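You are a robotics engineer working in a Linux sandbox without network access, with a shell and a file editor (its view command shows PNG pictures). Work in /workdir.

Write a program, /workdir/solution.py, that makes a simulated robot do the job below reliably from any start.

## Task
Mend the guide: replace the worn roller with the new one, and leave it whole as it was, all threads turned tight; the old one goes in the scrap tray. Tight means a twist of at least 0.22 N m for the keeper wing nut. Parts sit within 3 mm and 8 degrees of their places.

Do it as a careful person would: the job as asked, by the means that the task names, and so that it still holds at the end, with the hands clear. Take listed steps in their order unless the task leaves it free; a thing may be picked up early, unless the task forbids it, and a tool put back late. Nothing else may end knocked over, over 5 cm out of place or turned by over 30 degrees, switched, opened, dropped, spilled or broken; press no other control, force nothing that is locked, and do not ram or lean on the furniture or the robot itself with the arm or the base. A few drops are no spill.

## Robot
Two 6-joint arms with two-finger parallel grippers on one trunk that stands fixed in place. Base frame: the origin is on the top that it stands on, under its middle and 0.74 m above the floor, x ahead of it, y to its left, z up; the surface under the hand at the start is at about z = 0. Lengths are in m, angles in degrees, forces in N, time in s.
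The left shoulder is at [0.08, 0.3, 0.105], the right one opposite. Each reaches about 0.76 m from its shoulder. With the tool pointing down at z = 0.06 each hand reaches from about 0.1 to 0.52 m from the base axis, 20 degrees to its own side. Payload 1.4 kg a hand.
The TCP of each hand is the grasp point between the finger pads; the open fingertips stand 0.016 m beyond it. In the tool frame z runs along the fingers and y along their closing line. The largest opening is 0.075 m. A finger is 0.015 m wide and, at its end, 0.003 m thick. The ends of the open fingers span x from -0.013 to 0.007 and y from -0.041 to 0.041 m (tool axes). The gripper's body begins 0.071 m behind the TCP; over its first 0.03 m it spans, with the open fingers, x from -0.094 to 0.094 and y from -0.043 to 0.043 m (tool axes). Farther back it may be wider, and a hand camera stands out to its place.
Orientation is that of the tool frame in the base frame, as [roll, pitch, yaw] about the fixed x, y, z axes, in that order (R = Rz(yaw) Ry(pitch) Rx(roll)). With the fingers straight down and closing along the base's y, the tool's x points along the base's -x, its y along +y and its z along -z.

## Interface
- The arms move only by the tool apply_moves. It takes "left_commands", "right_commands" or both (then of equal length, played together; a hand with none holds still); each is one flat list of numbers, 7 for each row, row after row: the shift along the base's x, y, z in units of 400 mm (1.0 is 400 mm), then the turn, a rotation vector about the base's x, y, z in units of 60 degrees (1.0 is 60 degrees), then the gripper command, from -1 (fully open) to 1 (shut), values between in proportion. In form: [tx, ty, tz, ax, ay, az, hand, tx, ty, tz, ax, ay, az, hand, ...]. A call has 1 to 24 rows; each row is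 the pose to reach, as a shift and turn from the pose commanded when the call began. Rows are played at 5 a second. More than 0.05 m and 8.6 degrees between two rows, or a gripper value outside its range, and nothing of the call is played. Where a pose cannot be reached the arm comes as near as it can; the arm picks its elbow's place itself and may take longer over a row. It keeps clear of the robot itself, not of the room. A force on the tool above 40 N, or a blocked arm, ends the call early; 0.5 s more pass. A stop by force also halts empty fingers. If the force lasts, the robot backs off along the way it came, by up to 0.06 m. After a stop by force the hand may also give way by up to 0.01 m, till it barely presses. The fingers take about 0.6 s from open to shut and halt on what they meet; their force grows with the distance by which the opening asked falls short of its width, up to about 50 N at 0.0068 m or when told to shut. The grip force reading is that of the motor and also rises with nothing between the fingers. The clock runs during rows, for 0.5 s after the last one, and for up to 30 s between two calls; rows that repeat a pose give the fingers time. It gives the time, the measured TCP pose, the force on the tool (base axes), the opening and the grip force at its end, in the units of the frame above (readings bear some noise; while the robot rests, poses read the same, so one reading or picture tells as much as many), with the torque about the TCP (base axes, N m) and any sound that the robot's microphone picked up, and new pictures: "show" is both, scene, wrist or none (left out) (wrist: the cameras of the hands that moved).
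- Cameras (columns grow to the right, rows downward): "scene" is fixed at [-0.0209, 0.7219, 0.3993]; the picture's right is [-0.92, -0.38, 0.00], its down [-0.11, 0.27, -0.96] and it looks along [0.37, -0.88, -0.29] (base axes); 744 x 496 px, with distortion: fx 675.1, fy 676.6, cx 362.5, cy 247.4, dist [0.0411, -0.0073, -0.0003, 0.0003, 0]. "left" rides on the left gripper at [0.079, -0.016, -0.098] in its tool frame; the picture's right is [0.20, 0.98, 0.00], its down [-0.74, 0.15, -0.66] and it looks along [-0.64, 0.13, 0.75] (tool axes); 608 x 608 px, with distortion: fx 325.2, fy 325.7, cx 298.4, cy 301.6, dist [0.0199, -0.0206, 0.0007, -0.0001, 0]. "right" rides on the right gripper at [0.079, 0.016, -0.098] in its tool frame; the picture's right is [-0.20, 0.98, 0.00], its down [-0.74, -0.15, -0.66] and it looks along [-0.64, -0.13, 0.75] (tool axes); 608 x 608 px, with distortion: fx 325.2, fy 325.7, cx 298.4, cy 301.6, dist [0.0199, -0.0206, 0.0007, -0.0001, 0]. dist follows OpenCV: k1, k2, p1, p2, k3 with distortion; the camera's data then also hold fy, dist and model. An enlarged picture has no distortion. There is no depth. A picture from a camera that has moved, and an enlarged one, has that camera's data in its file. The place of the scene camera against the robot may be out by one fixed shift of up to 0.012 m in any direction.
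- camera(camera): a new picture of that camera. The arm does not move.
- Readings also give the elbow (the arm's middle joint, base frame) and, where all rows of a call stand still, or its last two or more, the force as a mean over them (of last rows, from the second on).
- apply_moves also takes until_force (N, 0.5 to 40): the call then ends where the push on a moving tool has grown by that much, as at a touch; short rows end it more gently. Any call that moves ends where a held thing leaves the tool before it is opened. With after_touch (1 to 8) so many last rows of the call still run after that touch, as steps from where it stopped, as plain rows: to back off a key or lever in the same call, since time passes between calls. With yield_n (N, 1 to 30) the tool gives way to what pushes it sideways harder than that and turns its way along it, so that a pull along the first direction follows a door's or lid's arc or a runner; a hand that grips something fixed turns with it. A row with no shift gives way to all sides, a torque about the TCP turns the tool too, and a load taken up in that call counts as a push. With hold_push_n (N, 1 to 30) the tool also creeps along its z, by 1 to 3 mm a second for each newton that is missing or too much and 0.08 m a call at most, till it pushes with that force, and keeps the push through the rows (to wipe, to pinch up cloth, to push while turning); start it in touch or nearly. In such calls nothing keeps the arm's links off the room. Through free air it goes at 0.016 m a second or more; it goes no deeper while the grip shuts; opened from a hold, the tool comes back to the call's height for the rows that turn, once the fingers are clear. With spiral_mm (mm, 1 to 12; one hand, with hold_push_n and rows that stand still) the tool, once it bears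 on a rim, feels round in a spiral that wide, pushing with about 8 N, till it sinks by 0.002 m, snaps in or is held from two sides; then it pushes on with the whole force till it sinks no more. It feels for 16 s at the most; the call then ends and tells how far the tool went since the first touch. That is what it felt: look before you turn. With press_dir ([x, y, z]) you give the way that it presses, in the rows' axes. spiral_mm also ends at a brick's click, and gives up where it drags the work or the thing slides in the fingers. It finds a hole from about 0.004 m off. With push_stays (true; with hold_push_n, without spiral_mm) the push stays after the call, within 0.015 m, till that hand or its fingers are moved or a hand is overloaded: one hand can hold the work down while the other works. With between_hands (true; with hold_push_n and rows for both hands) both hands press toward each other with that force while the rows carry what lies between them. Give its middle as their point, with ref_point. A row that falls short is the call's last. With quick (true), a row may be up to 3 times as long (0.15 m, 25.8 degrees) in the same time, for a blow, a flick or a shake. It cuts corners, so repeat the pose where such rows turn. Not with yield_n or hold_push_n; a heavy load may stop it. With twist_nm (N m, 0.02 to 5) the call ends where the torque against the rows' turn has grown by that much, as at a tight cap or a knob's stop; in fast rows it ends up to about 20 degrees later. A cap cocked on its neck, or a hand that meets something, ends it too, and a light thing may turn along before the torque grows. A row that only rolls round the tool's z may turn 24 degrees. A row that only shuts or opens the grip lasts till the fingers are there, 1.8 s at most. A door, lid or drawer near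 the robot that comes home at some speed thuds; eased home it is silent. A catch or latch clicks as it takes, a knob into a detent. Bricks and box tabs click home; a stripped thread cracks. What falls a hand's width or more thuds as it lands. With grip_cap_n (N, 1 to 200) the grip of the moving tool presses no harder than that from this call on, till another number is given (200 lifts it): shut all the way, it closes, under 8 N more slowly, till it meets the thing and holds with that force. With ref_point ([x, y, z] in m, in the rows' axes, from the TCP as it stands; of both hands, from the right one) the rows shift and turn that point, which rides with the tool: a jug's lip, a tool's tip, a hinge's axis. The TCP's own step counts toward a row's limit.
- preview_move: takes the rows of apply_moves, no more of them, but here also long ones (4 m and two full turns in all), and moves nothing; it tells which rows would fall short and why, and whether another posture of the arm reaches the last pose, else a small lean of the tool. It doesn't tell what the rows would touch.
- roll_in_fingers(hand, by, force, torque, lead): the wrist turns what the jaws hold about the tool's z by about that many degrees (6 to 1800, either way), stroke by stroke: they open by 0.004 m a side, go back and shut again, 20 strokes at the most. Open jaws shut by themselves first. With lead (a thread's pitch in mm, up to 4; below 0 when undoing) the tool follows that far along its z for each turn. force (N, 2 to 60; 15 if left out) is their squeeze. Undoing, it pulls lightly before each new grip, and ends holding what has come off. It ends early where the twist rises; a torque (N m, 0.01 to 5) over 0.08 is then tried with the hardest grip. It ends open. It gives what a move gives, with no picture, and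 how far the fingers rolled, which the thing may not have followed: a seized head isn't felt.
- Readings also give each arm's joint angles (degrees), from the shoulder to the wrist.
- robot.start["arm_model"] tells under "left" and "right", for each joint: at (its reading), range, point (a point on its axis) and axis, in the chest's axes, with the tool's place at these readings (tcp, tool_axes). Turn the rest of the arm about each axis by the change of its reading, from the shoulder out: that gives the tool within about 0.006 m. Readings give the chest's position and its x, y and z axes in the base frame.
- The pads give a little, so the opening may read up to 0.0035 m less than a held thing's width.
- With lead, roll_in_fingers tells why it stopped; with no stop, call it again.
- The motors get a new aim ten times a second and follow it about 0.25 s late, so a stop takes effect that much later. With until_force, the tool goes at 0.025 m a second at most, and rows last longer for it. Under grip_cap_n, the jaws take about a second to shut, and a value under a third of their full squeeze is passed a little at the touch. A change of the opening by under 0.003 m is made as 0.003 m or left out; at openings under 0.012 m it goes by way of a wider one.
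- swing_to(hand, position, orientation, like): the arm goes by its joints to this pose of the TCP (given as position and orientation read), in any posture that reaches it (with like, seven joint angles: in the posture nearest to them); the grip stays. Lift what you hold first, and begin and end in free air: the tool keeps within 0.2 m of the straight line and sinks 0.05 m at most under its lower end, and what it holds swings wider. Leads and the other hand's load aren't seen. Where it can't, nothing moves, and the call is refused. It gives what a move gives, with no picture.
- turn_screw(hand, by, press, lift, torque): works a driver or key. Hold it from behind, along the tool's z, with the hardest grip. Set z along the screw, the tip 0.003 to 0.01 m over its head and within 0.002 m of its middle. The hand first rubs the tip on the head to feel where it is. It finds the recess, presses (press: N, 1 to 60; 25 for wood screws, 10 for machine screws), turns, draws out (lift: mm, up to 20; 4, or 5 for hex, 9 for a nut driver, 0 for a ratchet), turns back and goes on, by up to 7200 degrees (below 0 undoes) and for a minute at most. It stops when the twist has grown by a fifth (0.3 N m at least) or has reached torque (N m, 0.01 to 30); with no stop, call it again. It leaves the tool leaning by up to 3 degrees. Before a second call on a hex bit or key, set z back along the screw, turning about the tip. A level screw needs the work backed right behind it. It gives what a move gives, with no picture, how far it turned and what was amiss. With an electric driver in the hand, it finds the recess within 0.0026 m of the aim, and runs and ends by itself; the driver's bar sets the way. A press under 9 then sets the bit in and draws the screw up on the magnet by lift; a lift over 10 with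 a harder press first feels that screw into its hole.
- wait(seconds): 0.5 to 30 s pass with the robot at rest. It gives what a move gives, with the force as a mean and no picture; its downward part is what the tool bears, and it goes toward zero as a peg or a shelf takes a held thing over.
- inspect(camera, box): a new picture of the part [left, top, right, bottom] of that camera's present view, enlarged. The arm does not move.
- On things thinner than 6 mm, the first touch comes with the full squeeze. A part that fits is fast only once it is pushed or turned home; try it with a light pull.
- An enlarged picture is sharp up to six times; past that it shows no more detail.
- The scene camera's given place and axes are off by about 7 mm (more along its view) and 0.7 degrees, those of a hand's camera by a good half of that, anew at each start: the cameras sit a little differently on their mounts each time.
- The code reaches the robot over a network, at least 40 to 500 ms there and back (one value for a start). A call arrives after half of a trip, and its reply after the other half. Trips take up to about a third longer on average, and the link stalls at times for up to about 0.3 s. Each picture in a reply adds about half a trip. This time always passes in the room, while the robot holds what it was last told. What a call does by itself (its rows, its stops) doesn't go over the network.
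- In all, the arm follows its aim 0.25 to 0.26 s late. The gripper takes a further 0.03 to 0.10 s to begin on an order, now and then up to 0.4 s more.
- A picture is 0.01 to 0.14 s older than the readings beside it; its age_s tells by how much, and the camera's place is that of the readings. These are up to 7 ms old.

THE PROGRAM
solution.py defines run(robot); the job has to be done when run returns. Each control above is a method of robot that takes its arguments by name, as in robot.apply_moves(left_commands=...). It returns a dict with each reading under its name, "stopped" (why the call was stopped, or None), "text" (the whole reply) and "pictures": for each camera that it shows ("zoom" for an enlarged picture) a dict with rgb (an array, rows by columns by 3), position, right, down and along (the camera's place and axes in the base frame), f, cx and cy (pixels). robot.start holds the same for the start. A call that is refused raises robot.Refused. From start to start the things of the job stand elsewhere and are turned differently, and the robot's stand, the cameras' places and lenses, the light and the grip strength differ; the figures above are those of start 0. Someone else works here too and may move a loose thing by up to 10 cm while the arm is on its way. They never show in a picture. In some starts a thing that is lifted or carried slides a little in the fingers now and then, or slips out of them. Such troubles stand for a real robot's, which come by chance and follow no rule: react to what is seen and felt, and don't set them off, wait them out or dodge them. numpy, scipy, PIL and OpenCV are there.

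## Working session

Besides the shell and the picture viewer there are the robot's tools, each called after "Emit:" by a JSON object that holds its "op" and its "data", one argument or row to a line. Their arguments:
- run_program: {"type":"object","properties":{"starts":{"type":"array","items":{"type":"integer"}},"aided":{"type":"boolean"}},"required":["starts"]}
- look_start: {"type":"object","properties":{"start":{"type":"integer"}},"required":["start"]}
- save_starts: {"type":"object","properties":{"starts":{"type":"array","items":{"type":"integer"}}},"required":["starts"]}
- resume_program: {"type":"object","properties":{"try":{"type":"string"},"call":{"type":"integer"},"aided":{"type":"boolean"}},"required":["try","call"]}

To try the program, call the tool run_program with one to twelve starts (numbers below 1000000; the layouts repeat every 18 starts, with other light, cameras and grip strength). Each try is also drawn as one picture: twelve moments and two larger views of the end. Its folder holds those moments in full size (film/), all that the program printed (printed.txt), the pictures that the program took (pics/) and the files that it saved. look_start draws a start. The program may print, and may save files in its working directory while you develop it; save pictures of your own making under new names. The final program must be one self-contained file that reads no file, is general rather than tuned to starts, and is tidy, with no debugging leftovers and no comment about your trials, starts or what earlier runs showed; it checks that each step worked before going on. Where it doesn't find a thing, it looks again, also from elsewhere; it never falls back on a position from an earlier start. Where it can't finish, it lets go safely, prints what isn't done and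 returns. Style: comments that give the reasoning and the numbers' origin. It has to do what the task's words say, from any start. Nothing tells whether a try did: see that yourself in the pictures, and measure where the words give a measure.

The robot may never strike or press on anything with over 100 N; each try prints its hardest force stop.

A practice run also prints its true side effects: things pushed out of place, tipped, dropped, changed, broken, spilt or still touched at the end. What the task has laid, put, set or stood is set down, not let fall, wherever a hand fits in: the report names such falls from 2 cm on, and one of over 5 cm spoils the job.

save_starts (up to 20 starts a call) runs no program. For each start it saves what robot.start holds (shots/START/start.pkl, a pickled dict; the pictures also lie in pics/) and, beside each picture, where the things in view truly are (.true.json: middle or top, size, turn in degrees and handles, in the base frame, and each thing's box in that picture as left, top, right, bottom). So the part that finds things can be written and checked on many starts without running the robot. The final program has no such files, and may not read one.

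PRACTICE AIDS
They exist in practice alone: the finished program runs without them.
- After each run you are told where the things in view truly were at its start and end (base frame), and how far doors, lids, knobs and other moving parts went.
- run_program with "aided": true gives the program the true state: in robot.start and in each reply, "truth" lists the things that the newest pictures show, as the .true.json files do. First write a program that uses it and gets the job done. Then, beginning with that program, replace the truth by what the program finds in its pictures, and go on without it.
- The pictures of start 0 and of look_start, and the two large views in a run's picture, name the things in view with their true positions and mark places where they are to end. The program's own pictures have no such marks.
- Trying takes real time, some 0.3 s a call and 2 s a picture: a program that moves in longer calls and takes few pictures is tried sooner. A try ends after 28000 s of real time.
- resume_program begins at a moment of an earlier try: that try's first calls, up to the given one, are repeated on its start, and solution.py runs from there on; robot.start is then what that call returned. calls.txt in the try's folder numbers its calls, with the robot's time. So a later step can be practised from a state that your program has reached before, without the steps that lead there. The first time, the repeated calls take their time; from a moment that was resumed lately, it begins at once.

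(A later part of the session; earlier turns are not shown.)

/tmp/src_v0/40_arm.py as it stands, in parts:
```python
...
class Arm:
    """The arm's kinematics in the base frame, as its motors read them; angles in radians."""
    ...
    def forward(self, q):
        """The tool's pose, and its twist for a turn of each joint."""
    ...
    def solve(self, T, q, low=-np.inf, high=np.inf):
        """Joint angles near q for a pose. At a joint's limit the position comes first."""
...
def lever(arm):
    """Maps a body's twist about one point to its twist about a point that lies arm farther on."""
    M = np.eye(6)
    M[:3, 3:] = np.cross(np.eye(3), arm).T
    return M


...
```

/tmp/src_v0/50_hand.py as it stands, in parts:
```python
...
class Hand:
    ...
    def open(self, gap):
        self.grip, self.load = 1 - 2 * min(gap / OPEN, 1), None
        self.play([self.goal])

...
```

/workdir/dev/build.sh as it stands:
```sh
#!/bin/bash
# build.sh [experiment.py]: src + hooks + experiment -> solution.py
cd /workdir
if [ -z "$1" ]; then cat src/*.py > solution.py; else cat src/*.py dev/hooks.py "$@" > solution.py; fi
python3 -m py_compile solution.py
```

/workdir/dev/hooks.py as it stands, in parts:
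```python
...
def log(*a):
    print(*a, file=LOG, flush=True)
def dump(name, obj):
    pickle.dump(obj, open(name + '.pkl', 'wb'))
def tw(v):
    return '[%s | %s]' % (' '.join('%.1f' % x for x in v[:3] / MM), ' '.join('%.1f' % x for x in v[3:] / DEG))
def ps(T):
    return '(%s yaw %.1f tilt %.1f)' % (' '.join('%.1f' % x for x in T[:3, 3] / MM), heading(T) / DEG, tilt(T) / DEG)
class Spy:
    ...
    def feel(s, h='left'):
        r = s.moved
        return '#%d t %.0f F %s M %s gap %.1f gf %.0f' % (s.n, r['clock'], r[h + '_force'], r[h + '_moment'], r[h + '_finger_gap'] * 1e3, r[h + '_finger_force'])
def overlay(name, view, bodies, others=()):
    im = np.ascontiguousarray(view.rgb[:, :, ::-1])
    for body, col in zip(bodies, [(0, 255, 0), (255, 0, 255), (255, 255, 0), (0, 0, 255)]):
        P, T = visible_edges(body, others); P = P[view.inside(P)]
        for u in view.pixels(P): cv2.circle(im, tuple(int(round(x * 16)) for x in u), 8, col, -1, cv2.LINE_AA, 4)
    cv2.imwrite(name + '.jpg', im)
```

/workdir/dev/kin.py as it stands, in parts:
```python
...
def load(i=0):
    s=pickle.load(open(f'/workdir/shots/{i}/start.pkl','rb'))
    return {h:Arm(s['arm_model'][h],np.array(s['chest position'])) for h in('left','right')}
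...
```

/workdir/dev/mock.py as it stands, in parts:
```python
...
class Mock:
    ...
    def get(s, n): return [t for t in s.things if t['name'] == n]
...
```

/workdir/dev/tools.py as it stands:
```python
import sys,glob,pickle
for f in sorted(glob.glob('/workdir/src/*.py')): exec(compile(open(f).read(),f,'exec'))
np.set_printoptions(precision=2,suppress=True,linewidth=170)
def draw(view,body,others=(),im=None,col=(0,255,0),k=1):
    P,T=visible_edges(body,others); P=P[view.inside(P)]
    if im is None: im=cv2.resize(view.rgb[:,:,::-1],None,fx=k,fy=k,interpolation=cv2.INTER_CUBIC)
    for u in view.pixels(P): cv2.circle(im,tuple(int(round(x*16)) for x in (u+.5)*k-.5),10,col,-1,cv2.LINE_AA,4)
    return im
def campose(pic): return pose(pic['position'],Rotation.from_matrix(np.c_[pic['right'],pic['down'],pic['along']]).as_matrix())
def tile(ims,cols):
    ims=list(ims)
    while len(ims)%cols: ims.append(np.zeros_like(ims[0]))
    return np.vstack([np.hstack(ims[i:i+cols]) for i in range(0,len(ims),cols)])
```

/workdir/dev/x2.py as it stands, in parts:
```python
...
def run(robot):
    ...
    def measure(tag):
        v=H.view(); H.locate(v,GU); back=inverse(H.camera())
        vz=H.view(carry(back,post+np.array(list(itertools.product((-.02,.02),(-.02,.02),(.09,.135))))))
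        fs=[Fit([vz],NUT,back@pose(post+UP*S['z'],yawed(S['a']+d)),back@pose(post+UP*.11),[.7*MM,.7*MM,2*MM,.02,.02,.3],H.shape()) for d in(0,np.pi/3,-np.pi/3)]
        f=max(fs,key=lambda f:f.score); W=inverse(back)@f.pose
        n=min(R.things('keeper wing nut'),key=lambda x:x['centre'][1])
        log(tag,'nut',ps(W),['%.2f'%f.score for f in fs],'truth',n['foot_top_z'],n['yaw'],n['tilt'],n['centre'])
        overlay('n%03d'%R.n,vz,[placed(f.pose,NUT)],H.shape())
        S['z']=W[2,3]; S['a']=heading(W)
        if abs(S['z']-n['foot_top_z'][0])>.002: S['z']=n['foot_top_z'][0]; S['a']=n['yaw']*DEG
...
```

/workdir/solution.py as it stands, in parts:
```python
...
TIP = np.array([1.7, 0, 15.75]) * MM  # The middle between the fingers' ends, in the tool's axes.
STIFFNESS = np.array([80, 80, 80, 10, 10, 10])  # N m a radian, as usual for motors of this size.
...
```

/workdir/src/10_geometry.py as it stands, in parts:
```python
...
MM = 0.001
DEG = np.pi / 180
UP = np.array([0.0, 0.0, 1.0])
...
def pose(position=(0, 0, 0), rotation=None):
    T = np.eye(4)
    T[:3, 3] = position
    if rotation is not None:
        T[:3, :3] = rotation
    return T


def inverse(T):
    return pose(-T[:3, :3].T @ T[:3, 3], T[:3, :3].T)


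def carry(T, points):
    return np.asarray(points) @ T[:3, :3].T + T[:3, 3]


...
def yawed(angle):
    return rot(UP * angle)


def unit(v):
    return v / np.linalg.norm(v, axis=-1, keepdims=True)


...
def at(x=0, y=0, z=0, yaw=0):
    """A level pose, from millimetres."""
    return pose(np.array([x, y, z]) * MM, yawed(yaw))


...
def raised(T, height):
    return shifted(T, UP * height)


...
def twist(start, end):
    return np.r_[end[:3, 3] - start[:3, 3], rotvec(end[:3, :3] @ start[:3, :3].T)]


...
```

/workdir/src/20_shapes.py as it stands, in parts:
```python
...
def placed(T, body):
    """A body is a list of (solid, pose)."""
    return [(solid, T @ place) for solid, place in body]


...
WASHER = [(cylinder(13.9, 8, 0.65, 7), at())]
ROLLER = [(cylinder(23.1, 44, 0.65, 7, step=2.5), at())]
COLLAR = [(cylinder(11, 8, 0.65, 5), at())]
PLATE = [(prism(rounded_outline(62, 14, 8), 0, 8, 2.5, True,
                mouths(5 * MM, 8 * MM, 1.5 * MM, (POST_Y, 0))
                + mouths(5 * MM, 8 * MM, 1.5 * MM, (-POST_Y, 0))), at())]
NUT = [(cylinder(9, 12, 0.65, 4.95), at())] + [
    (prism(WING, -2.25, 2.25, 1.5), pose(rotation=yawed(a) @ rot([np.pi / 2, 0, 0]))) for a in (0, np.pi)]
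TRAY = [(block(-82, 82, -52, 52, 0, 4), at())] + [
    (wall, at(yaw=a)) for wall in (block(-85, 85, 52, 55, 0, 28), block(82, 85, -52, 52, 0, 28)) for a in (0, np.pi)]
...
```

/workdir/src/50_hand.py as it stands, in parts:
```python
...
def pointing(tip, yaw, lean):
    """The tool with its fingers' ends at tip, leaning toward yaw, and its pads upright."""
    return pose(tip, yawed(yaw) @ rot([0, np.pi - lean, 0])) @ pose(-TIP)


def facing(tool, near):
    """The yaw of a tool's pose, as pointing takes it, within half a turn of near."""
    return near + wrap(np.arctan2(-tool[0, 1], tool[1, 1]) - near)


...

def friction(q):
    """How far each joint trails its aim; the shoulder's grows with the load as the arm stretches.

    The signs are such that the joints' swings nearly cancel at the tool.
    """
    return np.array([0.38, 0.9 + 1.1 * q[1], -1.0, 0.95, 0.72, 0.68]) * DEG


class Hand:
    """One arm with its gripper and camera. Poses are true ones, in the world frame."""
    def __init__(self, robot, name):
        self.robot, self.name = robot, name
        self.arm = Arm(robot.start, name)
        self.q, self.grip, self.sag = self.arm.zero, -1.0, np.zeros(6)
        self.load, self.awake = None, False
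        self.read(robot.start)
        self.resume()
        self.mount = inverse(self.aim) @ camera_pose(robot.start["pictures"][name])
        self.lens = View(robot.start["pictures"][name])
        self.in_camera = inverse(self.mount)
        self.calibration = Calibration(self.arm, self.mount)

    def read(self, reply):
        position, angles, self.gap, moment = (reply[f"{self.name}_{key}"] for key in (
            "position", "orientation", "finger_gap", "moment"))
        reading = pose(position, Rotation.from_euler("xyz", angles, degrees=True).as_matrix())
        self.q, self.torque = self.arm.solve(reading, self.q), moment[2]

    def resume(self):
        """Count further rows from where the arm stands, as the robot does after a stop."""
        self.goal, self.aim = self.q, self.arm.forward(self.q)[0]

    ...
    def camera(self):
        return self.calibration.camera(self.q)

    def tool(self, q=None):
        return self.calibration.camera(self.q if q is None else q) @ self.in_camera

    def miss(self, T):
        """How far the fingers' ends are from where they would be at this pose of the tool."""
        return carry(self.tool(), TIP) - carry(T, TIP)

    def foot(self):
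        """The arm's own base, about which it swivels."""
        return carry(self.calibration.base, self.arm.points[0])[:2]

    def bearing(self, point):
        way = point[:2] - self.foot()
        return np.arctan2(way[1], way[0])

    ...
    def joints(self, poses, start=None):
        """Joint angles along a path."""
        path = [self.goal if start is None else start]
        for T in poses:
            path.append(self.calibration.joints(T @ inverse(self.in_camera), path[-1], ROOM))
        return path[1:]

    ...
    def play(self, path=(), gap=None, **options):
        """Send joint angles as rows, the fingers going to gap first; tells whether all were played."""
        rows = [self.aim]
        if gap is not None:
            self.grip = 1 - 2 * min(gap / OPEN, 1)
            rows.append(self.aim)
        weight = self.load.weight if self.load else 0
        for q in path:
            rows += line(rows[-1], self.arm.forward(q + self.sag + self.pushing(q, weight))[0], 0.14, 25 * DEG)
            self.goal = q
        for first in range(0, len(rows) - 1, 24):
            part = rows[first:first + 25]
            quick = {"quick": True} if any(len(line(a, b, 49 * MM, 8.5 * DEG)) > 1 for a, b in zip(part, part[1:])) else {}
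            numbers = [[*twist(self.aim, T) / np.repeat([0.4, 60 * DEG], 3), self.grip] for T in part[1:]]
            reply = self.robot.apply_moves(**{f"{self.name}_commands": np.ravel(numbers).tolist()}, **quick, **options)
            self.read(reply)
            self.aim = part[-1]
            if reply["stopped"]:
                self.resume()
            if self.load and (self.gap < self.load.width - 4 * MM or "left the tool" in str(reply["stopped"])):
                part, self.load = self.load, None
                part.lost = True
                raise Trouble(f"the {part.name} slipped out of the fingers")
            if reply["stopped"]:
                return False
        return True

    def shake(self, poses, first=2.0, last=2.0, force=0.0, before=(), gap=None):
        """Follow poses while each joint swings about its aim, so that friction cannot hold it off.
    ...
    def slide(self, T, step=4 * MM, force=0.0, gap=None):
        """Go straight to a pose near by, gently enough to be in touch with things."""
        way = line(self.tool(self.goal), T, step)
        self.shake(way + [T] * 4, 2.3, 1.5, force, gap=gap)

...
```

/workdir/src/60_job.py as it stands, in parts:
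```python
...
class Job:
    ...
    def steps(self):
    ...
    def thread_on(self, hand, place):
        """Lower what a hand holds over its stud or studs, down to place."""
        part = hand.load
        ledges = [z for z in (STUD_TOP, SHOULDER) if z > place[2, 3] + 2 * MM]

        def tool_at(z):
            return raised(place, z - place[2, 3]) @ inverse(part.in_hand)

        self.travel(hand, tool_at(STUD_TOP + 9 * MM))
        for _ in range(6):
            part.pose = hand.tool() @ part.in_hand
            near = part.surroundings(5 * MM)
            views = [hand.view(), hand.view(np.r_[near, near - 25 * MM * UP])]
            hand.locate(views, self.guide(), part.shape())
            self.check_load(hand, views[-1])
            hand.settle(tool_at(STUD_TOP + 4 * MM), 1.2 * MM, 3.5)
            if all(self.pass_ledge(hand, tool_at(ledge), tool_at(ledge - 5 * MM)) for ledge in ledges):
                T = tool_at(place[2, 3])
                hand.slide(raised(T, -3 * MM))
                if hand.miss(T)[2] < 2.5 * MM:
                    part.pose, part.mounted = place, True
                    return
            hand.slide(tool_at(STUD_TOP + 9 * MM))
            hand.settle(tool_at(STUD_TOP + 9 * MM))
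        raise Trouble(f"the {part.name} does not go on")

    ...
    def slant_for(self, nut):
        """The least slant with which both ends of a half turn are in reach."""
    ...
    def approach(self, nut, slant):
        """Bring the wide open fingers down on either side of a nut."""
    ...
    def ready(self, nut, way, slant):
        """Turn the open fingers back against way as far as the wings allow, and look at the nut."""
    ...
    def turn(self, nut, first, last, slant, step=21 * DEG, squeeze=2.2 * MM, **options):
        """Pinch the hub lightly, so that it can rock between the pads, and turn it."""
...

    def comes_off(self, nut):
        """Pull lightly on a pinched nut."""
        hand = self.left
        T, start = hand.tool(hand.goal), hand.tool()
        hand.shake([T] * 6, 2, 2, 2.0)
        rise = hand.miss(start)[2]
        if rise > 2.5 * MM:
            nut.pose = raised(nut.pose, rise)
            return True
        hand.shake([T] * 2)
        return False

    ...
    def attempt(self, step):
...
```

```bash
                        break
                self.turn(nut, yaw, ahead + 92 * DEG, slant)
            else:
                raise Trouble("a wing nut does not come off")
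            hand.play([hand.q], 0)
            self.lift(hand, nut)
        self.lay_aside(nut)

    def fasten(self, nut):
        hand = self.left
        ahead = hand.bearing(nut.home[:3, 3])
        if not nut.mounted:
            self.take(hand, nut)
            self.thread_on(hand, pose([*nut.home[:2, 3], THREAD_TOP], yawed(ahead)))
            self.let_go(hand, nut.height)
        slant = self.slant_for(nut)
        self.approach(nut, slant)
        for _ in range(30):
            yaw = self.ready(nut, -1, slant)
            if nut.position[2] > SEAT + 1.1 * MM:
                self.turn(nut, yaw, ahead - 92 * DEG, slant)
            elif not self.turn(nut, yaw, ahead - 92 * DEG, slant, 4 * DEG, nut.width, twist_nm=TIGHT):
                break
        else:
            raise Trouble("a wing nut does not get tight")
        hand.slide(raised(hand.tool(), nut.height + 5 * MM), 7 * MM, gap=40 * MM)

    # ---- when a step fails

    def recover(self):
        """Open empty fingers, and rise clear of whatever they are near."""
        hand = self.active
        if hand.awake and not hand.load:
            hand.play([hand.q], min(hand.gap + 14 * MM, OPEN))
            hand.slide(raised(hand.tool(), max(0, 0.15 - hand.tool()[2, 3])), 8 * MM)

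    def attempt(self, step):
        for _ in range(4):
            try:
                step()
                return True
            except Trouble as trouble:
                print(f"Trying again: {trouble}.")
                self.recover()
        return False


def run(robot):
    job = Job(robot)
    steps = job.steps()
    while steps and job.attempt(steps[0][1]):
        steps.pop(0)
    if steps:
        print("Not done:", "; ".join(name for name, _ in steps))
E
sed -i 's/^import itertools$/import itertools\nfrom functools import partial/' src/10_geometry.py
cat > dev/mock.py <<'E'
# kinematic mock: python3 dev/mock.py START...
import sys, json, time
exec(open('/workdir/dev/tools.py').read())
class Mock:
    class Refused(Exception): pass
    def __init__(s, n):
        s.start = pickle.load(open(f'/workdir/shots/{n}/start.pkl', 'rb'))
        s.things = {}
        for f in glob.glob(f'/workdir/shots/{n}/pics/*.true.json'):
            for t in json.load(open(f))['things']:
                if 'centre' in t: s.things[t['name'], tuple(t['centre'])] = t
        s.things = list(s.things.values())
        c = s.get('keeper plate')[0]['centre']; s.W = pose([c[0], c[1], 0])
        s.clock = 0; s.calls = 0; s.pics = 0; s.contact = 0; s.low = (1, ''); s.st = {}
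        for h in ('left', 'right'):
            a = Arm(s.start, h); s.st[h] = dict(arm=a, q=a.zero, T=a.forward(a.zero)[0], gap=.075)
    def get(s, n): return [t for t in s.things if t['name'] == n]
    def apply_moves(s, left_commands=None, right_commands=None, quick=False, twist_nm=None, **kw):
        h = 'left' if left_commands else 'right'; rows = np.reshape(left_commands or right_commands, (-1, 7)); S = s.st[h]
        assert len(rows) <= 24 and abs(rows[:, 6]).max() <= 1
        T0 = prev = S['T']; H = getattr(s.job, h); stopped = None
        for r in rows:
            T = twisted(T0, r[:6] * np.repeat([.4, 60 * DEG], 3)); d = twist(prev, T); k = 3 if quick else 1
            assert np.linalg.norm(d[:3]) <= .05 * k and np.linalg.norm(d[3:]) <= 8.6 * DEG * k, d
            prev = T; S['q'] = S['arm'].solve(T, S['q'])
            over = np.maximum(S['q'] - S['arm'].high, S['arm'].low - S['q'])
            if over.max() > 0 or abs(twist(S['arm'].forward(S['q'])[0], T)).max() > 1e-3: print('   LIMIT', h, S['q'] / DEG)
            want = .0375 * (1 - r[6]); tool = H.tool(S['q']); tip = carry(tool, TIP); S['gap'] = want; held = None
            for p in s.job.parts:
                if p.width and want < p.width and (H.load is p or (H.load is None and not p.lost and np.linalg.norm(carry(p.pose, UP * p.hold) - tip) < .004)): S['gap'] = p.width; held = p
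            if held: s.contact += .2
            if r[6] == rows[-1, 6] and H.awake and s.job.new.home is not None:
                near = [p for p in s.job.parts if p.width and not p.lost and np.linalg.norm(carry(p.pose, UP * p.hold)[:2] - tip[:2]) < .012]
                pts = carry(tool, hull(S['gap'])); ob = [o for o in s.job.obstacles(held, *near)]
                if near or held: ob = [o for o in ob if np.linalg.norm(o[1][:2, 3] - tip[:2]) > .012]
                c = room(pts, ob)
                if c < s.low[0]: s.low = (c, 'tip %s' % (tip / MM).round())
        S['T'] = prev; s.clock += .2 * len(rows) + .8; s.calls += 1
        if held: s.contact += .8
        out = dict(stopped='twist' if twist_nm and held.position[2] < SEAT + 1e-4 else None)
        q = S['q'] - (H.pushing(S['q'], H.load.weight) if H.load else 0)
        if held and held.body is NUT and held.mounted and held.position[2] < THREAD_TOP - 1e-5 and not twist_nm:
            q = H.joints([raised(H.tool(q), held.position[2] + held.hold - carry(H.tool(q), TIP)[2])], q)[0]
        T = S['arm'].forward(q)[0]
        out.update({h + '_position': T[:3, 3], h + '_orientation': Rotation.from_matrix(T[:3, :3]).as_euler('xyz', degrees=True), h + '_finger_gap': S['gap'], h + '_moment': [0, 0, 0]})
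        return out
def one(n):
    R = Mock(n); job = R.job = Job(R); B = inverse(R.W)
    def view(self, points=None): R.pics += 1; return 1
    Hand.view = view; Hand.locate = lambda *a: True; Hand.find_fingers = lambda *a: True; Job.measure = lambda *a: True
    def see_nut(s, nut, doubt): R.pics += 2; return True
    Job.see_nut = see_nut
    def survey(s):
        s.use(s.left); s.lookout(s.left, np.array([.37, .1])); s.left.calibration.base = s.right.calibration.base = B
        for turn in (-0.5, 0.6, 0): s.travel(s.left, pointing(np.array([-0.03, 0.02, 0.15]), s.left.bearing(np.zeros(2)) + turn, LEAN))
        s.worn.name, s.new.home = 'worn roller', s.worn.home
    Job.survey = survey
    def spot(s, hand, part, target):
        t = R.get('scrap tray')[0] if part is s.tray else min(R.get('new roller'), key=lambda t: t['centre'][2])
        Rm = yawed(t['yaw'] * DEG) if part is s.tray else rot([0, -t['tilt'] * DEG, 0])
        part.pose = B @ pose(t['centre'], Rm) @ pose(-UP * part.height / 2); return True
    Job.spot = spot
    line_ = []
    for name, step in job.steps():
        t0 = R.clock; R.low = (1, '')
        step()
        line_.append('%s:%.0fs/%.0f' % (name.split()[0], R.clock - t0, R.low[0] / MM))
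    print(n, 'clock %.0f contact %.0f calls %d pics %d' % (R.clock, R.contact, R.calls, R.pics), 'slants', [round(job.slant_for(x) / DEG) for x in job.nuts], ' '.join(line_), flush=True)
for n in sys.argv[1:]:
    try: one(int(n))
    except Trouble as e: print(n, 'TROUBLE', e)
E
time python3 dev/mock.py 0 1 2>&1 | tail -30
```

```text
   LIMIT left [ 32.18  11.89  89.66  68.85  97.24 126.67]
   LIMIT left [ 31.94  12.3   89.04  71.71  99.82 144.44]
   LIMIT left [ 31.78  12.84  88.29  75.28 101.47 162.52]
   LIMIT left [ 31.73  13.45  87.5   79.22 102.01 180.85]
   LIMIT left [ 31.73  13.45  87.5   79.22 102.01 180.85]
   LIMIT left [ 31.78  12.84  88.29  75.28 101.47 162.52]
   LIMIT left [ 31.94  12.3   89.04  71.71  99.82 144.44]
   LIMIT left [ 32.18  11.89  89.66  68.85  97.24 126.67]
   LIMIT left [ 32.18  11.89  89.66  68.85  97.24 126.67]
   LIMIT left [ 31.94  12.3   89.04  71.71  99.82 144.44]
   LIMIT left [ 31.78  12.84  88.29  75.28 101.47 162.52]
   LIMIT left [ 31.73  13.45  87.5   79.22 102.01 180.85]
   LIMIT left [ 31.73  13.45  87.5   79.22 102.01 180.85]
   LIMIT left [ 31.78  12.84  88.29  75.28 101.47 162.52]
   LIMIT left [ 31.94  12.3   89.04  71.71  99.82 144.44]
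   LIMIT left [ 32.18  11.89  89.66  68.85  97.24 126.67]
   LIMIT left [ 32.18  11.89  89.66  68.85  97.24 126.67]
   LIMIT left [ 31.94  12.3   89.04  71.71  99.82 144.44]
   LIMIT left [ 31.78  12.84  88.29  75.28 101.47 162.52]
   LIMIT left [ 31.73  13.45  87.5   79.22 102.01 180.85]
   LIMIT left [ 31.73  13.45  87.5   79.22 102.01 180.85]
   LIMIT left [ 31.78  12.84  88.29  75.28 101.47 162.52]
   LIMIT left [ 31.94  12.3   89.04  71.71  99.82 144.44]
   LIMIT left [ 32.18  11.89  89.66  68.85  97.24 126.67]
   LIMIT left [ 32.18  11.89  89.66  68.85  97.24 126.67]
   LIMIT left [ 31.94  12.3   89.04  71.71  99.82 144.44]
   LIMIT left [ 31.78  12.84  88.29  75.28 101.47 162.52]
   LIMIT left [ 31.73  13.45  87.5   79.22 102.01 180.85]
0 TROUBLE a wing nut does not come off
1 clock 1063 contact 451 calls 301 pics 187 slants [2, 7] find:24s/1000 unscrew:139s/4 unscrew:143s/1 take:28s/-4 take:30s/-4 take:31s/14 take:29s/20 put:103s/15 put:45s/13 put:30s/17 put:33s/14 put:32s/-4 put:30s/-4 screw:180s/-1 screw:179s/4 draw:6s/26
real	0m31.861s
user	0m29.814s
sys	0m0.190s
```

```bash
cd /workdir; python3 dev/mock.py 0 2>&1 | head -20; python3 - <<'E'
exec(open('/workdir/dev/tools.py').read())
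s=pickle.load(open('shots/0/start.pkl','rb'))
a=Arm(s,'left'); print(a.zero/DEG,a.low/DEG,a.high/DEG); print(a.axes)
E
```

```text
   LIMIT left [  35.28   11.95   90.71   73.8    79.3  -131.95]
   LIMIT left [  33.99   12.63   90.27   72.33   78.98 -156.45]
   LIMIT left [  33.77   12.08   91.05   68.63   81.24 -136.5 ]
   LIMIT left [ 32.18  11.85  91.33  67.21  97.24 126.67]
   LIMIT left [ 31.94  12.25  90.73  70.07  99.82 144.44]
   LIMIT left [ 31.78  12.79  89.98  73.64 101.47 162.52]
   LIMIT left [ 31.73  13.39  89.2   77.58 102.01 180.85]
   LIMIT left [ 31.73  13.39  89.2   77.58 102.01 180.85]
   LIMIT left [ 31.78  12.79  89.84  73.79 101.47 162.52]
   LIMIT left [ 31.94  12.26  90.58  70.21  99.82 144.44]
   LIMIT left [ 32.18  11.85  91.19  67.36  97.24 126.67]
   LIMIT left [ 32.18  11.85  91.19  67.36  97.24 126.67]
   LIMIT left [ 31.94  12.26  90.58  70.21  99.82 144.44]
   LIMIT left [ 31.78  12.79  89.84  73.79 101.47 162.52]
   LIMIT left [ 31.73  13.4   89.05  77.72 102.01 180.85]
   LIMIT left [ 31.73  13.4   89.05  77.72 102.01 180.85]
   LIMIT left [ 31.78  12.79  89.69  73.93 101.47 162.52]
   LIMIT left [ 31.94  12.26  90.44  70.35  99.82 144.44]
   LIMIT left [ 32.18  11.85  91.05  67.5   97.24 126.67]
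   LIMIT left [ 32.18  11.85  91.05  67.5   97.24 126.67]
[ 0.57 25.4  73.6  81.68 89.46  0.82] [-148.  -88.    2.  -88.    2. -118.] [173. 118. 175.  88. 178. 118.]
[[ 0.    0.   -1.  ]
 [ 0.01  1.    0.  ]
 [ 0.01  1.    0.  ]
 [ 0.01  1.    0.  ]
 [ 1.   -0.01 -0.01]
 [ 0.01  0.01  1.  ]]
```

```bash
cd /workdir; sed -e "s/print('   LIMIT', h, S\['q'\] \/ DEG)/print('   LIMIT', h, S['q'] \/ DEG, H.sag\/DEG, H.goal\/DEG); import traceback; traceback.print_stack(limit=6); sys.exit()/" dev/mock.py > /tmp/mock2.py; python3 /tmp/mock2.py 0 2>&1 | tail -20
```

```text
  File "/tmp/mock2.py", line 70, in <module>
    try: one(int(n))
  File "/tmp/mock2.py", line 66, in one
    step()
  File "/workdir/src/60_job.py", line 509, in unscrew
    self.turn(nut, yaw, ahead + 92 * DEG, slant)
  File "/workdir/src/60_job.py", line 478, in turn
    done = hand.play(hand.joints(self.sweep(nut, first, last, slant, step)), nut.width - squeeze, **options)
  File "/workdir/src/50_hand.py", line 132, in play
    reply = self.robot.apply_moves(**{f"{self.name}_commands": np.ravel(numbers).tolist()}, **quick, **options)
  File "/tmp/mock2.py", line 27, in apply_moves
    if over.max() > 0 or abs(twist(S['arm'].forward(S['q'])[0], T)).max() > 1e-3: print('   LIMIT', h, S['q'] / DEG, H.sag/DEG, H.goal/DEG); import traceback; traceback.print_stack(limit=6); sys.exit()
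   LIMIT left [  35.28   11.95   90.71   73.8    79.3  -131.95] [ -0.   0.  -0.   0.  -0. -90.] [ 31.73  13.39  89.27  77.51 102.01  90.85]
```

```bash
cd /workdir; python3 - <<'E'
p='src/50_hand.py'; s=open(p).read()
s=s.replace('''        position, angles, self.gap, moment = (reply[f"{self.name}_{key}"] for key in (
            "position", "orientation", "finger_gap", "moment"))
        reading = pose(position, Rotation.from_euler("xyz", angles, degrees=True).as_matrix())
        self.q, self.torque = self.arm.solve(reading, self.q), moment[2]
''','''        """The tool's pose is read more finely than the joints, so they are worked out from it."""
        position, angles, joints, self.gap, moment = (reply[f"{self.name}_{key}"] for key in (
            "position", "orientation", "joint angles", "finger_gap", "moment"))
        reading = pose(position, Rotation.from_euler("xyz", angles, degrees=True).as_matrix())
        self.q, self.torque = self.arm.solve(reading, np.array(joints)[Arm.JOINTS] * DEG), moment[2]
''')
s=s.replace("self.q, self.grip, self.sag = self.arm.zero, -1.0, np.zeros(6)","self.grip, self.sag = -1.0, np.zeros(6)")
s=s.replace('''            numbers = [[*twist(self.aim, T) / np.repeat([0.4, 60 * DEG], 3), self.grip] for T in part[1:]]
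''','''            numbers = [[*way / np.repeat([0.4, 60 * DEG], 3), self.grip] for way in twists(part)]
''')
s=s.replace('''def friction(q):''','''def twists(poses):
    """From the first pose to each later one; a turn goes on past half a turn as it began."""
    ways = [np.zeros(6)]
    for T in poses[1:]:
        way = twist(poses[0], T)
        if np.linalg.norm(way[3:] - ways[-1][3:]) > np.pi:
            way[3:] -= 2 * np.pi * unit(way[3:])
        ways.append(way)
    return ways[1:]


def friction(q):''')
open(p,'w').write(s)
p='src/60_job.py'; s=open(p).read()
s=s.replace('''        hand.shake([T] * 6, 2, 2, 2.0)
        rise = hand.miss(start)[2]
        if rise > 2.5 * MM:''','''        hand.shake([raised(T, 6 * MM)] * 6)
        rise = hand.miss(start)[2]
        if rise > 3 * MM:''')
open(p,'w').write(s)
p='dev/mock.py'; s=open(p).read()
s=s.replace("h + '_moment': [0, 0, 0]","h + '_moment': [0, 0, 0], h + '_joint angles': np.insert(q, 2, 0) / DEG")
open(p,'w').write(s)
E
(python3 dev/mock.py 0 1 2 3 4 5 6 7 8 > /tmp/m1.txt 2>&1 & python3 dev/mock.py 9 10 11 12 13 14 15 16 17 > /tmp/m2.txt 2>&1; wait); cat /tmp/m1.txt /tmp/m2.txt | cut -c1-330 | head -60
```

```text
0 clock 1067 contact 455 calls 303 pics 187 slants [0, 0] find:24s/1000 unscrew:139s/8 unscrew:144s/5 take:28s/-0 take:29s/-4 take:31s/17 take:31s/20 put:102s/17 put:45s/14 put:35s/20 put:33s/15 put:31s/-4 put:31s/-3 screw:180s/4 screw:179s/9 draw:5s/15
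1 clock 1064 contact 452 calls 301 pics 187 slants [2, 7] find:24s/1000 unscrew:139s/4 unscrew:144s/1 take:28s/-4 take:29s/-4 take:31s/14 take:29s/20 put:103s/15 put:46s/13 put:30s/17 put:33s/14 put:32s/-4 put:31s/-4 screw:180s/-1 screw:179s/4 draw:6s/26
2 clock 1089 contact 463 calls 314 pics 190 slants [0, 3] find:24s/1000 unscrew:139s/6 unscrew:143s/4 take:28s/-3 take:29s/-4 take:31s/17 take:30s/20 put:104s/14 put:67s/16 put:33s/20 put:33s/15 put:32s/-4 put:30s/-4 screw:180s/0 screw:179s/6 draw:6s/26
3 clock 1064 contact 453 calls 301 pics 187 slants [0, 1] find:24s/1000 unscrew:139s/6 unscrew:144s/4 take:28s/-2 take:29s/-4 take:32s/17 take:29s/20 put:102s/17 put:45s/18 put:30s/17 put:33s/15 put:33s/-4 put:31s/-4 screw:180s/6 screw:179s/10 draw:5s/15
4 clock 1067 contact 455 calls 303 pics 187 slants [0, 0] find:24s/1000 unscrew:139s/8 unscrew:144s/5 take:28s/-0 take:29s/-4 take:31s/17 take:31s/20 put:102s/17 put:45s/18 put:35s/20 put:34s/15 put:30s/-4 put:31s/-3 screw:180s/4 screw:179s/9 draw:5s/15
5 clock 1067 contact 455 calls 304 pics 187 slants [0, 0] find:24s/1000 unscrew:139s/8 unscrew:144s/5 take:28s/-0 take:29s/-4 take:31s/17 take:31s/20 put:103s/17 put:44s/18 put:35s/20 put:33s/15 put:31s/-4 put:31s/-3 screw:180s/4 screw:179s/9 draw:5s/15
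6 clock 1066 contact 455 calls 304 pics 187 slants [0, 0] find:24s/1000 unscrew:139s/8 unscrew:144s/5 take:28s/-0 take:29s/-4 take:31s/17 take:31s/20 put:103s/16 put:44s/17 put:35s/20 put:34s/15 put:30s/-4 put:31s/-3 screw:180s/4 screw:179s/9 draw:5s/15
7 clock 1065 contact 454 calls 303 pics 187 slants [0, 0] find:24s/1000 unscrew:139s/8 unscrew:144s/5 take:28s/-0 take:29s/-4 take:31s/17 take:31s/20 put:102s/17 put:44s/12 put:35s/20 put:33s/15 put:30s/-4 put:31s/-3 screw:180s/4 screw:179s/9 draw:5s/15
8 clock 1063 contact 453 calls 301 pics 187 slants [0, 1] find:24s/1000 unscrew:139s/6 unscrew:144s/4 take:28s/-2 take:29s/-4 take:32s/17 take:29s/20 put:102s/17 put:45s/21 put:30s/17 put:33s/15 put:33s/-4 put:31s/-4 screw:180s/6 screw:179s/10 draw:5s/15
9 clock 1068 contact 454 calls 305 pics 187 slants [0, 3] find:24s/1000 unscrew:139s/6 unscrew:143s/4 take:28s/-3 take:29s/-4 take:31s/17 take:30s/20 put:104s/14 put:44s/16 put:34s/20 put:33s/15 put:32s/-4 put:30s/-4 screw:180s/0 screw:179s/6 draw:6s/26
10 clock 1064 contact 453 calls 301 pics 187 slants [0, 1] find:24s/1000 unscrew:139s/6 unscrew:144s/4 take:28s/-2 take:29s/-4 take:32s/17 take:29s/20 put:102s/17 put:45s/21 put:30s/17 put:33s/15 put:33s/-4 put:31s/-4 screw:180s/6 screw:179s/10 draw:5s/15
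11 clock 1061 contact 452 calls 301 pics 187 slants [0, 4] find:24s/1000 unscrew:139s/5 unscrew:143s/1 take:28s/-4 take:30s/-4 take:31s/16 take:29s/20 put:103s/17 put:43s/18 put:30s/16 put:33s/15 put:31s/-4 put:32s/-4 screw:180s/1 screw:179s/7 draw:5s/26
12 clock 1061 contact 452 calls 301 pics 187 slants [0, 4] find:24s/1000 unscrew:139s/5 unscrew:143s/1 take:28s/-4 take:30s/-4 take:31s/16 take:29s/20 put:103s/17 put:44s/18 put:30s/16 put:33s/15 put:31s/-4 put:32s/-4 screw:180s/1 screw:179s/7 draw:5s/26
13 clock 1057 contact 455 calls 303 pics 187 slants [0, 0] find:24s/1000 unscrew:139s/8 unscrew:144s/6 take:28s/-1 take:28s/-2 take:32s/17 take:31s/20 put:93s/15 put:45s/22 put:34s/20 put:34s/14 put:31s/-4 put:30s/-3 screw:180s/10 screw:179s/12 draw:5s/17
14 clock 1063 contact 453 calls 302 pics 187 slants [0, 0] find:24s/1000 unscrew:139s/8 unscrew:144s/5 take:28s/-0 take:29s/-4 take:31s/17 take:31s/20 put:102s/17 put:41s/13 put:35s/20 put:33s/15 put:31s/-4 put:31s/-3 screw:180s/4 screw:179s/9 draw:5s/15
15 clock 1067 contact 455 calls 304 pics 187 slants [0, 0] find:24s/1000 unscrew:139s/8 unscrew:144s/5 take:28s/-0 take:29s/-4 take:31s/17 take:31s/20 put:104s/17 put:43s/16 put:35s/20 put:34s/15 put:30s/-4 put:31s/-3 screw:180s/4 screw:179s/9 draw:5s/15
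16 clock 1067 contact 455 calls 303 pics 187 slants [0, 0] find:24s/1000 unscrew:139s/8 unscrew:144s/5 take:28s/-0 take:29s/-4 take:31s/17 take:31s/20 put:102s/17 put:44s/13 put:35s/20 put:33s/15 put:31s/-4 put:31s/-3 screw:180s/4 screw:179s/9 draw:5s/15
17 clock 1062 contact 452 calls 300 pics 187 slants [0, 4] find:24s/1000 unscrew:139s/5 unscrew:143s/1 take:29s/-4 take:30s/-4 take:31s/16 take:29s/20 put:102s/17 put:44s/17 put:30s/16 put:33s/15 put:31s/-4 put:32s/-4 screw:180s/1 screw:179s/7 draw:5s/26
```

```bash
cd /workdir; python3 - <<'E'
exec(open('/workdir/dev/tools.py').read())
class R: start=pickle.load(open('shots/0/start.pkl','rb'))
for name in ('left','right'):
  H=Hand(R,name); f=H.foot()
  print(name, H.arm.axes.round(1).tolist())
  for r,z,yaw,lean in [(.3,.105,0,12),(.3,.105,90,12),(.42,.105,0,12),(.42,.105,90,12),(.33,.095,30,22),(.43,.095,40,22),(.33,.015,0,22),(.36,.087,-60,22),(.33,.055,0,22),(.48,.035,0,22)]:
    T=pointing(np.r_[f+[r,0],z],yaw*DEG,lean*DEG); q=H.joints([T],H.arm.zero)[0]; P,J=H.arm.forward(q); J=lever(P[:3,:3]@TIP)@J
    b=friction(q); best=min(itertools.product((1,),*[(1,-1)]*5),key=lambda s:np.linalg.norm(J[:3]@(abs(b)*s)))
    print(r,z,yaw,lean,'q',(q/DEG).round(),'swing',(J[:3]@b/MM).round(1),(J[3:]@b/DEG).round(1),'best',best,(J[:3]@(abs(b)*best)/MM).round(1), 'compl mm/N',np.diag(J[:3]@np.diag(1/STIFFNESS)@J[:3].T*1e3).round(1))
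E
```

```text
left [[0.0, 0.0, -1.0], [0.0, 1.0, 0.0], [0.0, 1.0, 0.0], [0.0, 1.0, 0.0], [1.0, -0.0, -0.0], [0.0, 0.0, 1.0]]
0.3 0.105 0 12 q [ -0.   4. 100.  63.  90.  -0.] swing [ 0.3 -0.2 -0.4] [0.6 0.9 0.4] best (1, -1, 1, -1, 1, 1) [-0.3 -0.2  0.4] compl mm/N [7.6 4.6 1.8]
0.3 0.105 90 12 q [ -1.   6.  98.  76. 102.  89.] swing [ 0.7  0.4 -0.6] [0.7 0.8 0.3] best (1, -1, 1, -1, 1, 1) [0.2 0.4 0.5] compl mm/N [7.9 4.6 1.8]
0.42 0.105 0 12 q [-0. 33. 63. 73. 90. -0.] swing [-0.4 -1.  -6.3] [0.6 1.5 0.4] best (1, -1, 1, -1, 1, -1) [0.4 0.  6.3] compl mm/N [7.4 5.7 2.8]
0.42 0.105 90 12 q [ -1.  33.  62.  84. 102.  89.] swing [ 0.  -0.4 -6.4] [0.7 1.4 0.3] best (1, -1, 1, -1, 1, -1) [-0.1 -0.4  6.3] compl mm/N [7.7 5.7 2.8]
0.33 0.095 30 22 q [  2.   3. 105.  53. 102.  30.] swing [ 0.7 -0.4 -0.5] [0.5 0.7 0.5] best (1, 1, -1, 1, 1, -1) [ 0.1  0.6 -0.6] compl mm/N [7.5 4.9 2.5]
0.43 0.095 40 22 q [  2.  26.  75.  62. 105.  40.] swing [ 0.2 -1.  -5.4] [0.5 1.2 0.5] best (1, 1, -1, 1, 1, -1) [-0.5 -0.1 -5.4] compl mm/N [7.4 5.8 3.4]
0.33 0.015 0 22 q [ -0.   5. 121.  31.  90.  -0.] swing [ 0.4 -0.4 -1.3] [0.4 1.  0.5] best (1, -1, 1, -1, 1, 1) [-0.4 -0.4  1.3] compl mm/N [8.1 4.9 2.5]
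0.36 0.087 -60 22 q [ -4.  14.  93.  63.  70. -62.] swing [-0.4 -0.3 -2.8] [0.5 1.4 0.4] best (1, -1, 1, -1, 1, -1) [0.2 0.2 2.2] compl mm/N [7.8 5.1 2.5]
0.33 0.055 0 22 q [ -0.   2. 115.  41.  90.  -0.] swing [ 0.4 -0.4 -0.8] [0.4 0.9 0.5] best (1, -1, 1, -1, 1, 1) [-0.4 -0.4  0.8] compl mm/N [7.7 4.9 2.6]
0.48 0.035 0 22 q [-0. 36. 74. 48. 90. -0.] swing [-1.2 -1.4 -8.4] [0.4 1.5 0.5] best (1, -1, 1, -1, 1, -1) [ 1.2 -0.4  8.4] compl mm/N [7.5 6.4 4.1]
right [[0.0, 0.0, 1.0], [-0.0, 1.0, 0.0], [-0.0, 1.0, 0.0], [-0.0, 1.0, 0.0], [-1.0, -0.0, 0.0], [-0.0, 0.0, -1.0]]
0.3 0.105 0 12 q [ -0.   4. 100.  64.  90.  -0.] swing [ 0.3  0.2 -0.4] [-0.6  0.9 -0.4] best (1, -1, 1, -1, 1, 1) [-0.3  0.2  0.4] compl mm/N [7.6 4.6 1.8]
0.3 0.105 90 12 q [  1.   6.  98.  76.  78. -89.] swing [-0.2 -0.4 -0.5] [-0.7  1.1 -0.3] best (1, 1, -1, 1, 1, 1) [-0.2 -0.4 -0.5] compl mm/N [7.9 4.6 1.8]
0.42 0.105 0 12 q [-0. 33. 63. 73. 90. -0.] swing [-0.4  1.  -6.3] [-0.6  1.5 -0.4] best (1, -1, 1, -1, 1, -1) [ 0.4 -0.   6.3] compl mm/N [7.4 5.7 2.8]
0.42 0.105 90 12 q [  1.  33.  62.  84.  78. -89.] swing [-1.   0.4 -6.3] [-0.7  1.6 -0.3] best (1, 1, -1, 1, 1, -1) [ 0.1  0.4 -6.3] compl mm/N [7.7 5.7 2.8]
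0.33 0.095 30 22 q [ -2.   3. 105.  53.  78. -30.] swing [ 0.1  0.3 -0.9] [-0.4  1.1 -0.5] best (1, -1, 1, -1, 1, -1) [-0.1 -0.6  0.5] compl mm/N [7.5 4.9 2.5]
0.43 0.095 40 22 q [ -2.  26.  75.  62.  75. -40.] swing [-0.6  1.  -5.8] [-0.4  1.5 -0.5] best (1, -1, 1, -1, 1, -1) [0.5 0.1 5.4] compl mm/N [7.4 5.8 3.4]
0.33 0.015 0 22 q [ -0.   5. 121.  31.  90.  -0.] swing [ 0.4  0.4 -1.3] [-0.4  1.  -0.5] best (1, -1, 1, -1, 1, 1) [-0.4  0.4  1.3] compl mm/N [8.1 4.9 2.5]
0.36 0.087 -60 22 q [  4.  14.  93.  63. 110.  62.] swing [ 0.7  0.3 -2.2] [-0.7  0.8 -0.4] best (1, 1, -1, 1, 1, -1) [-0.2 -0.2 -2.2] compl mm/N [7.8 5.1 2.5]
0.33 0.055 0 22 q [ -0.   2. 115.  41.  90.  -0.] swing [ 0.4  0.4 -0.8] [-0.4  0.9 -0.5] best (1, -1, 1, -1, 1, 1) [-0.4  0.4  0.8] compl mm/N [7.7 4.9 2.6]
0.48 0.035 0 22 q [-0. 36. 74. 48. 90. -0.] swing [-1.2  1.4 -8.4] [-0.4  1.5 -0.5] best (1, -1, 1, -1, 1, -1) [1.2 0.4 8.4] compl mm/N [7.5 6.4 4.1]
```

```bash
cd /workdir; cat > dev/harness.py <<'E'

import os, sys, traceback
STARTNO = int(os.getcwd().split('start')[-1].split('_')[0]) if 'start' in os.getcwd() else -1
DEPTH = [0]
NAMES = {id(NUT): 'keeper wing nut', id(COLLAR): 'spacer collar', id(PLATE): 'keeper plate', id(WASHER): 'bronze washer', id(ROLLER): 'roller', id(TRAY): 'scrap tray'}
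def L(*a): log('  ' * DEPTH[0] + ' '.join(map(str, a)))
def mm(v): return '[%s]' % ' '.join('%.1f' % x for x in np.asarray(v) / MM)
def truth_of(body, place):
    R = SPY[0]
    if not R.truth or id(body) not in NAMES or JOB[0].new.home is None: return ''
    t = R.truth['things'] if isinstance(R.truth, dict) else R.truth
    b = [x for x in t if x['name'] == 'guide bracket']
    if b: W = pose([*b[0]['centre'][:2], 0], yawed((b[0]['yaw'] + 90) * DEG)) @ at(-5); ORIGIN[0] = inverse(W)
    c = [x for x in t if NAMES[id(body)] in x['name'] and 'centre' in x]
    if not c or ORIGIN[0] is None: return 'truth -'
    h = {id(NUT): 11, id(ROLLER): 22, id(TRAY): 14}.get(id(body), 4) * MM
    mid = carry(place, UP * h)
    x = min(c, key=lambda x: np.linalg.norm(carry(ORIGIN[0], x['centre']) - mid))
    return 'true mid %s yaw %.0f tilt %.0f err %s' % (mm(carry(ORIGIN[0], x['centre'])), x['yaw'], x['tilt'], mm(mid - carry(ORIGIN[0], x['centre'])))
SPY, JOB, ORIGIN = [None], [None], [None]
def wrapped(cls, name, before=None, after=None):
    f = getattr(cls, name)
    def g(s, *a, **k):
        if before: before(s, *a, **k)
        DEPTH[0] += bool(before)
        try: r = f(s, *a, **k)
        finally: DEPTH[0] -= bool(before)
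        if after: after(s, r, *a, **k)
        return r
    setattr(cls, name, g)
def brief(x):
    return x.name if hasattr(x, 'name') else ps(x) if getattr(x, 'shape', 0) == (4, 4) else mm(x) if isinstance(x, np.ndarray) else '%.3g' % x if isinstance(x, float) else str(x)[:20]
for n_ in 'survey search take lift set_down let_go pass_over thread_on pass_ledge approach comes_off recover wake withdraw spot turn_up tighten start_thread verify give_up'.split():
    if hasattr(Job, n_):
        wrapped(Job, n_, lambda s, *a, n_=n_, **k: L(n_.upper(), '#%d t%.0f' % (SPY[0].n, SPY[0].moved['clock']), *map(brief, a)),
                (lambda s, r, *a, n_=n_, **k: L('->', r)) if n_ in ('pass_ledge', 'comes_off', 'spot') else None)
def fit_done(s, fit, views, body, place, doubt, others=(), pivot=None):
    name = NAMES.get(id(body), 'guide').split()[-1]; p = pose(pivot) if pivot is not None else place
    L('fit', name, '#%d %.2f n%d' % (SPY[0].n, fit.score, fit.count), 'moved', tw(twist(p, fit.place @ inverse(place) @ p)), *([ps(fit.place), truth_of(body, fit.place)] if name != 'guide' else []))
    FITS[0] += 1
    overlay('o%03d_%s_%d' % (SPY[0].n, name, FITS[0]), views[-1], [placed(fit.pose, body)], fit.others)
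    RECORD.append(dict(n=SPY[0].n, name=name, camera=s.camera(), in_camera=s.in_camera, gap=s.gap, guess=place, place=fit.place, score=fit.score, doubt=doubt, hand=s.name,
                       parts=[(p.pose, p.mounted, p.lost) for p in JOB[0].parts], truth=SPY[0].truth))
FITS, RECORD = [0], []
wrapped(Hand, 'fit', None, fit_done)
def moved(tag):
    def after(s, r, T, *a, **k):
        T = T[-1] if isinstance(T, list) else T
        d = twist(T, s.tool()); d[:3] = s.miss(T)
        L(tag, 'tip', mm(carry(s.tool(), TIP)), 'miss', tw(d), SPY[0].feel(s.name), *(['sag', np.round(s.sag / DEG, 1)] if tag == 'settle' else []))
    return after
_shake = Hand.shake
def shake(s, poses, *a, **k):
    r = _shake(s, poses, *a, **k); caller = sys._getframe(1).f_code.co_name
    moved(caller)(s, r, poses); return r
Hand.shake = shake
_play = Hand.play
def play(s, path=(), gap=None, **o):
    r = _play(s, path, gap, **o); caller = sys._getframe(1).f_code.co_name
    if caller != 'shake':
        d = twist(s.tool(s.goal), s.tool()); L(caller, 'rows', len(path), 'yaw %.1f' % (facing(s.tool(), 0) / DEG), 'lag', tw(d), SPY[0].feel(s.name), o or '')
    return r
Hand.play = play
wrapped(Hand, 'find_fingers', None, lambda s, r, v: L('fingers', r, tw(twist(np.eye(4), s.mount @ s.in_camera))))
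HAND_KEYS = 'q grip sag awake gap goal aim in_camera'.split()
def checkpoint(job, k):
    st = dict(k=k, n=SPY[0].n, start={a: b for a, b in FIRST[0].items()}, active=job.active.name, origin=ORIGIN[0],
              parts=[{a: b for a, b in p.__dict__.items() if a not in ('body', 'points', 'width', 'hold', 'weight', 'height', 'radius')} for p in job.parts])
    for h in (job.left, job.right):
        st[h.name] = dict({a: getattr(h, a) for a in HAND_KEYS}, load=job.parts.index(h.load) if h.load else None, cal={a: b for a, b in h.calibration.__dict__.items() if a != 'arm'})
    dump('ck%02d' % k, st); dump('record', RECORD)
FIRST = [None]
def begin(robot):
    R = SPY[0] = Spy(robot); k = 0
    if robot.start['clock'] > 0:
        here = robot.start
        import glob
        st = [pickle.load(open(f, 'rb')) for f in open('/workdir/dev/resume.txt').read().split()]
        st = min(st, key=lambda st: abs(Arm(st['start'], 'left').forward(st['left']['q'])[0][:3, 3] - here['left_position']).max() if 'left_position' in here else 0)
        R.start = FIRST[0] = st['start']; R.n = st['n']; k = st['k']; ORIGIN[0] = st['origin']
        job = JOB[0] = Job(R); job.active = getattr(job, st['active'])
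        for p, d in zip(job.parts, st['parts']): p.__dict__.update(d)
        for h in (job.left, job.right):
            d = st[h.name]; h.__dict__.update({a: d[a] for a in HAND_KEYS}); h.calibration.__dict__.update(d['cal']); h.load = None if d['load'] is None else job.parts[d['load']]
    else:
        FIRST[0] = robot.start; job = JOB[0] = Job(R)
    return job, k
_print = print
def print(*a, **k):
    _print(*a, **k)
    if 'file' not in k: log('PRINT', *a)
def play_steps(job, steps, k=0):
    for k, (name, step) in list(enumerate(steps))[k:]:
        DEPTH[0] = 0; log('=== %d %s #%d t%.0f real %.0f' % (k, name, SPY[0].n, SPY[0].moved['clock'], time.time() - T0))
        if not job.attempt(step):
            print('Not done', k, name)
            if hasattr(job, 'give_up'): job.give_up()
            return False
        if 'clock' not in SPY[0].last: job.active.play([job.active.goal])
        checkpoint(job, k + 1)
    log('=== end #%d t%.0f real %.0f' % (SPY[0].n, SPY[0].moved['clock'], time.time() - T0)); return True
T0 = time.time()
def run(robot):
    job, k = begin(robot)
    try: play_steps(job, plan(job) if 'plan' in globals() else job.steps(), k)
    except Exception: log(traceback.format_exc()); raise
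    finally: dump('record', RECORD)
E
cat > dev/p1.py <<'E'
def plan(job):
    S = job.steps(); nut = job.nuts[STARTNO % 2]; col = job.collars[STARTNO % 2]
    def torque_test():
        h = job.left; slant = job.slant_for(nut); ahead = h.bearing(nut.position)
        job.approach(nut, slant); yaw = job.ready(nut, 1, slant); job.turn(nut, yaw, ahead + 92 * DEG, slant)
        yaw = job.ready(nut, 1, slant); job.turn(nut, yaw, ahead, slant)
        for k in range(3):
            yaw = job.ready(nut, -1, slant)
            if not job.turn(nut, yaw, ahead - 92 * DEG, slant, 4 * DEG, nut.width if STARTNO == 4 else 2.2 * MM, twist_nm=0.1): break
        for tq in (0.15, 0.22, 0.3, 0.4, 0.6, 0.8, 1.1, 1.5):
            r = job.left.robot.wait(seconds=0.5); L('wait', r['left_moment'])
            yaw = job.ready(nut, -1, slant)
            job.turn(nut, yaw, max(yaw - 50 * DEG, ahead - 105 * DEG), slant, 2 * DEG, nut.width, twist_nm=tq)
        yaw = job.ready(nut, -1, slant)
        h.slide(raised(h.tool(), 30 * MM), 7 * MM, gap=40 * MM)
    if STARTNO in (4, 5): return [S[0], ('torque', torque_test)]
    return [S[0], ('unscrew', partial(job.unscrew, nut)), ('collar off', partial(job.lay_aside, col)), ('collar on', partial(job.put_on, col)), ('fasten', partial(job.fasten, nut)), S[-1]]
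E
dev/build.sh dev/harness.py dev/p1.py
```

```text
(no output)
```

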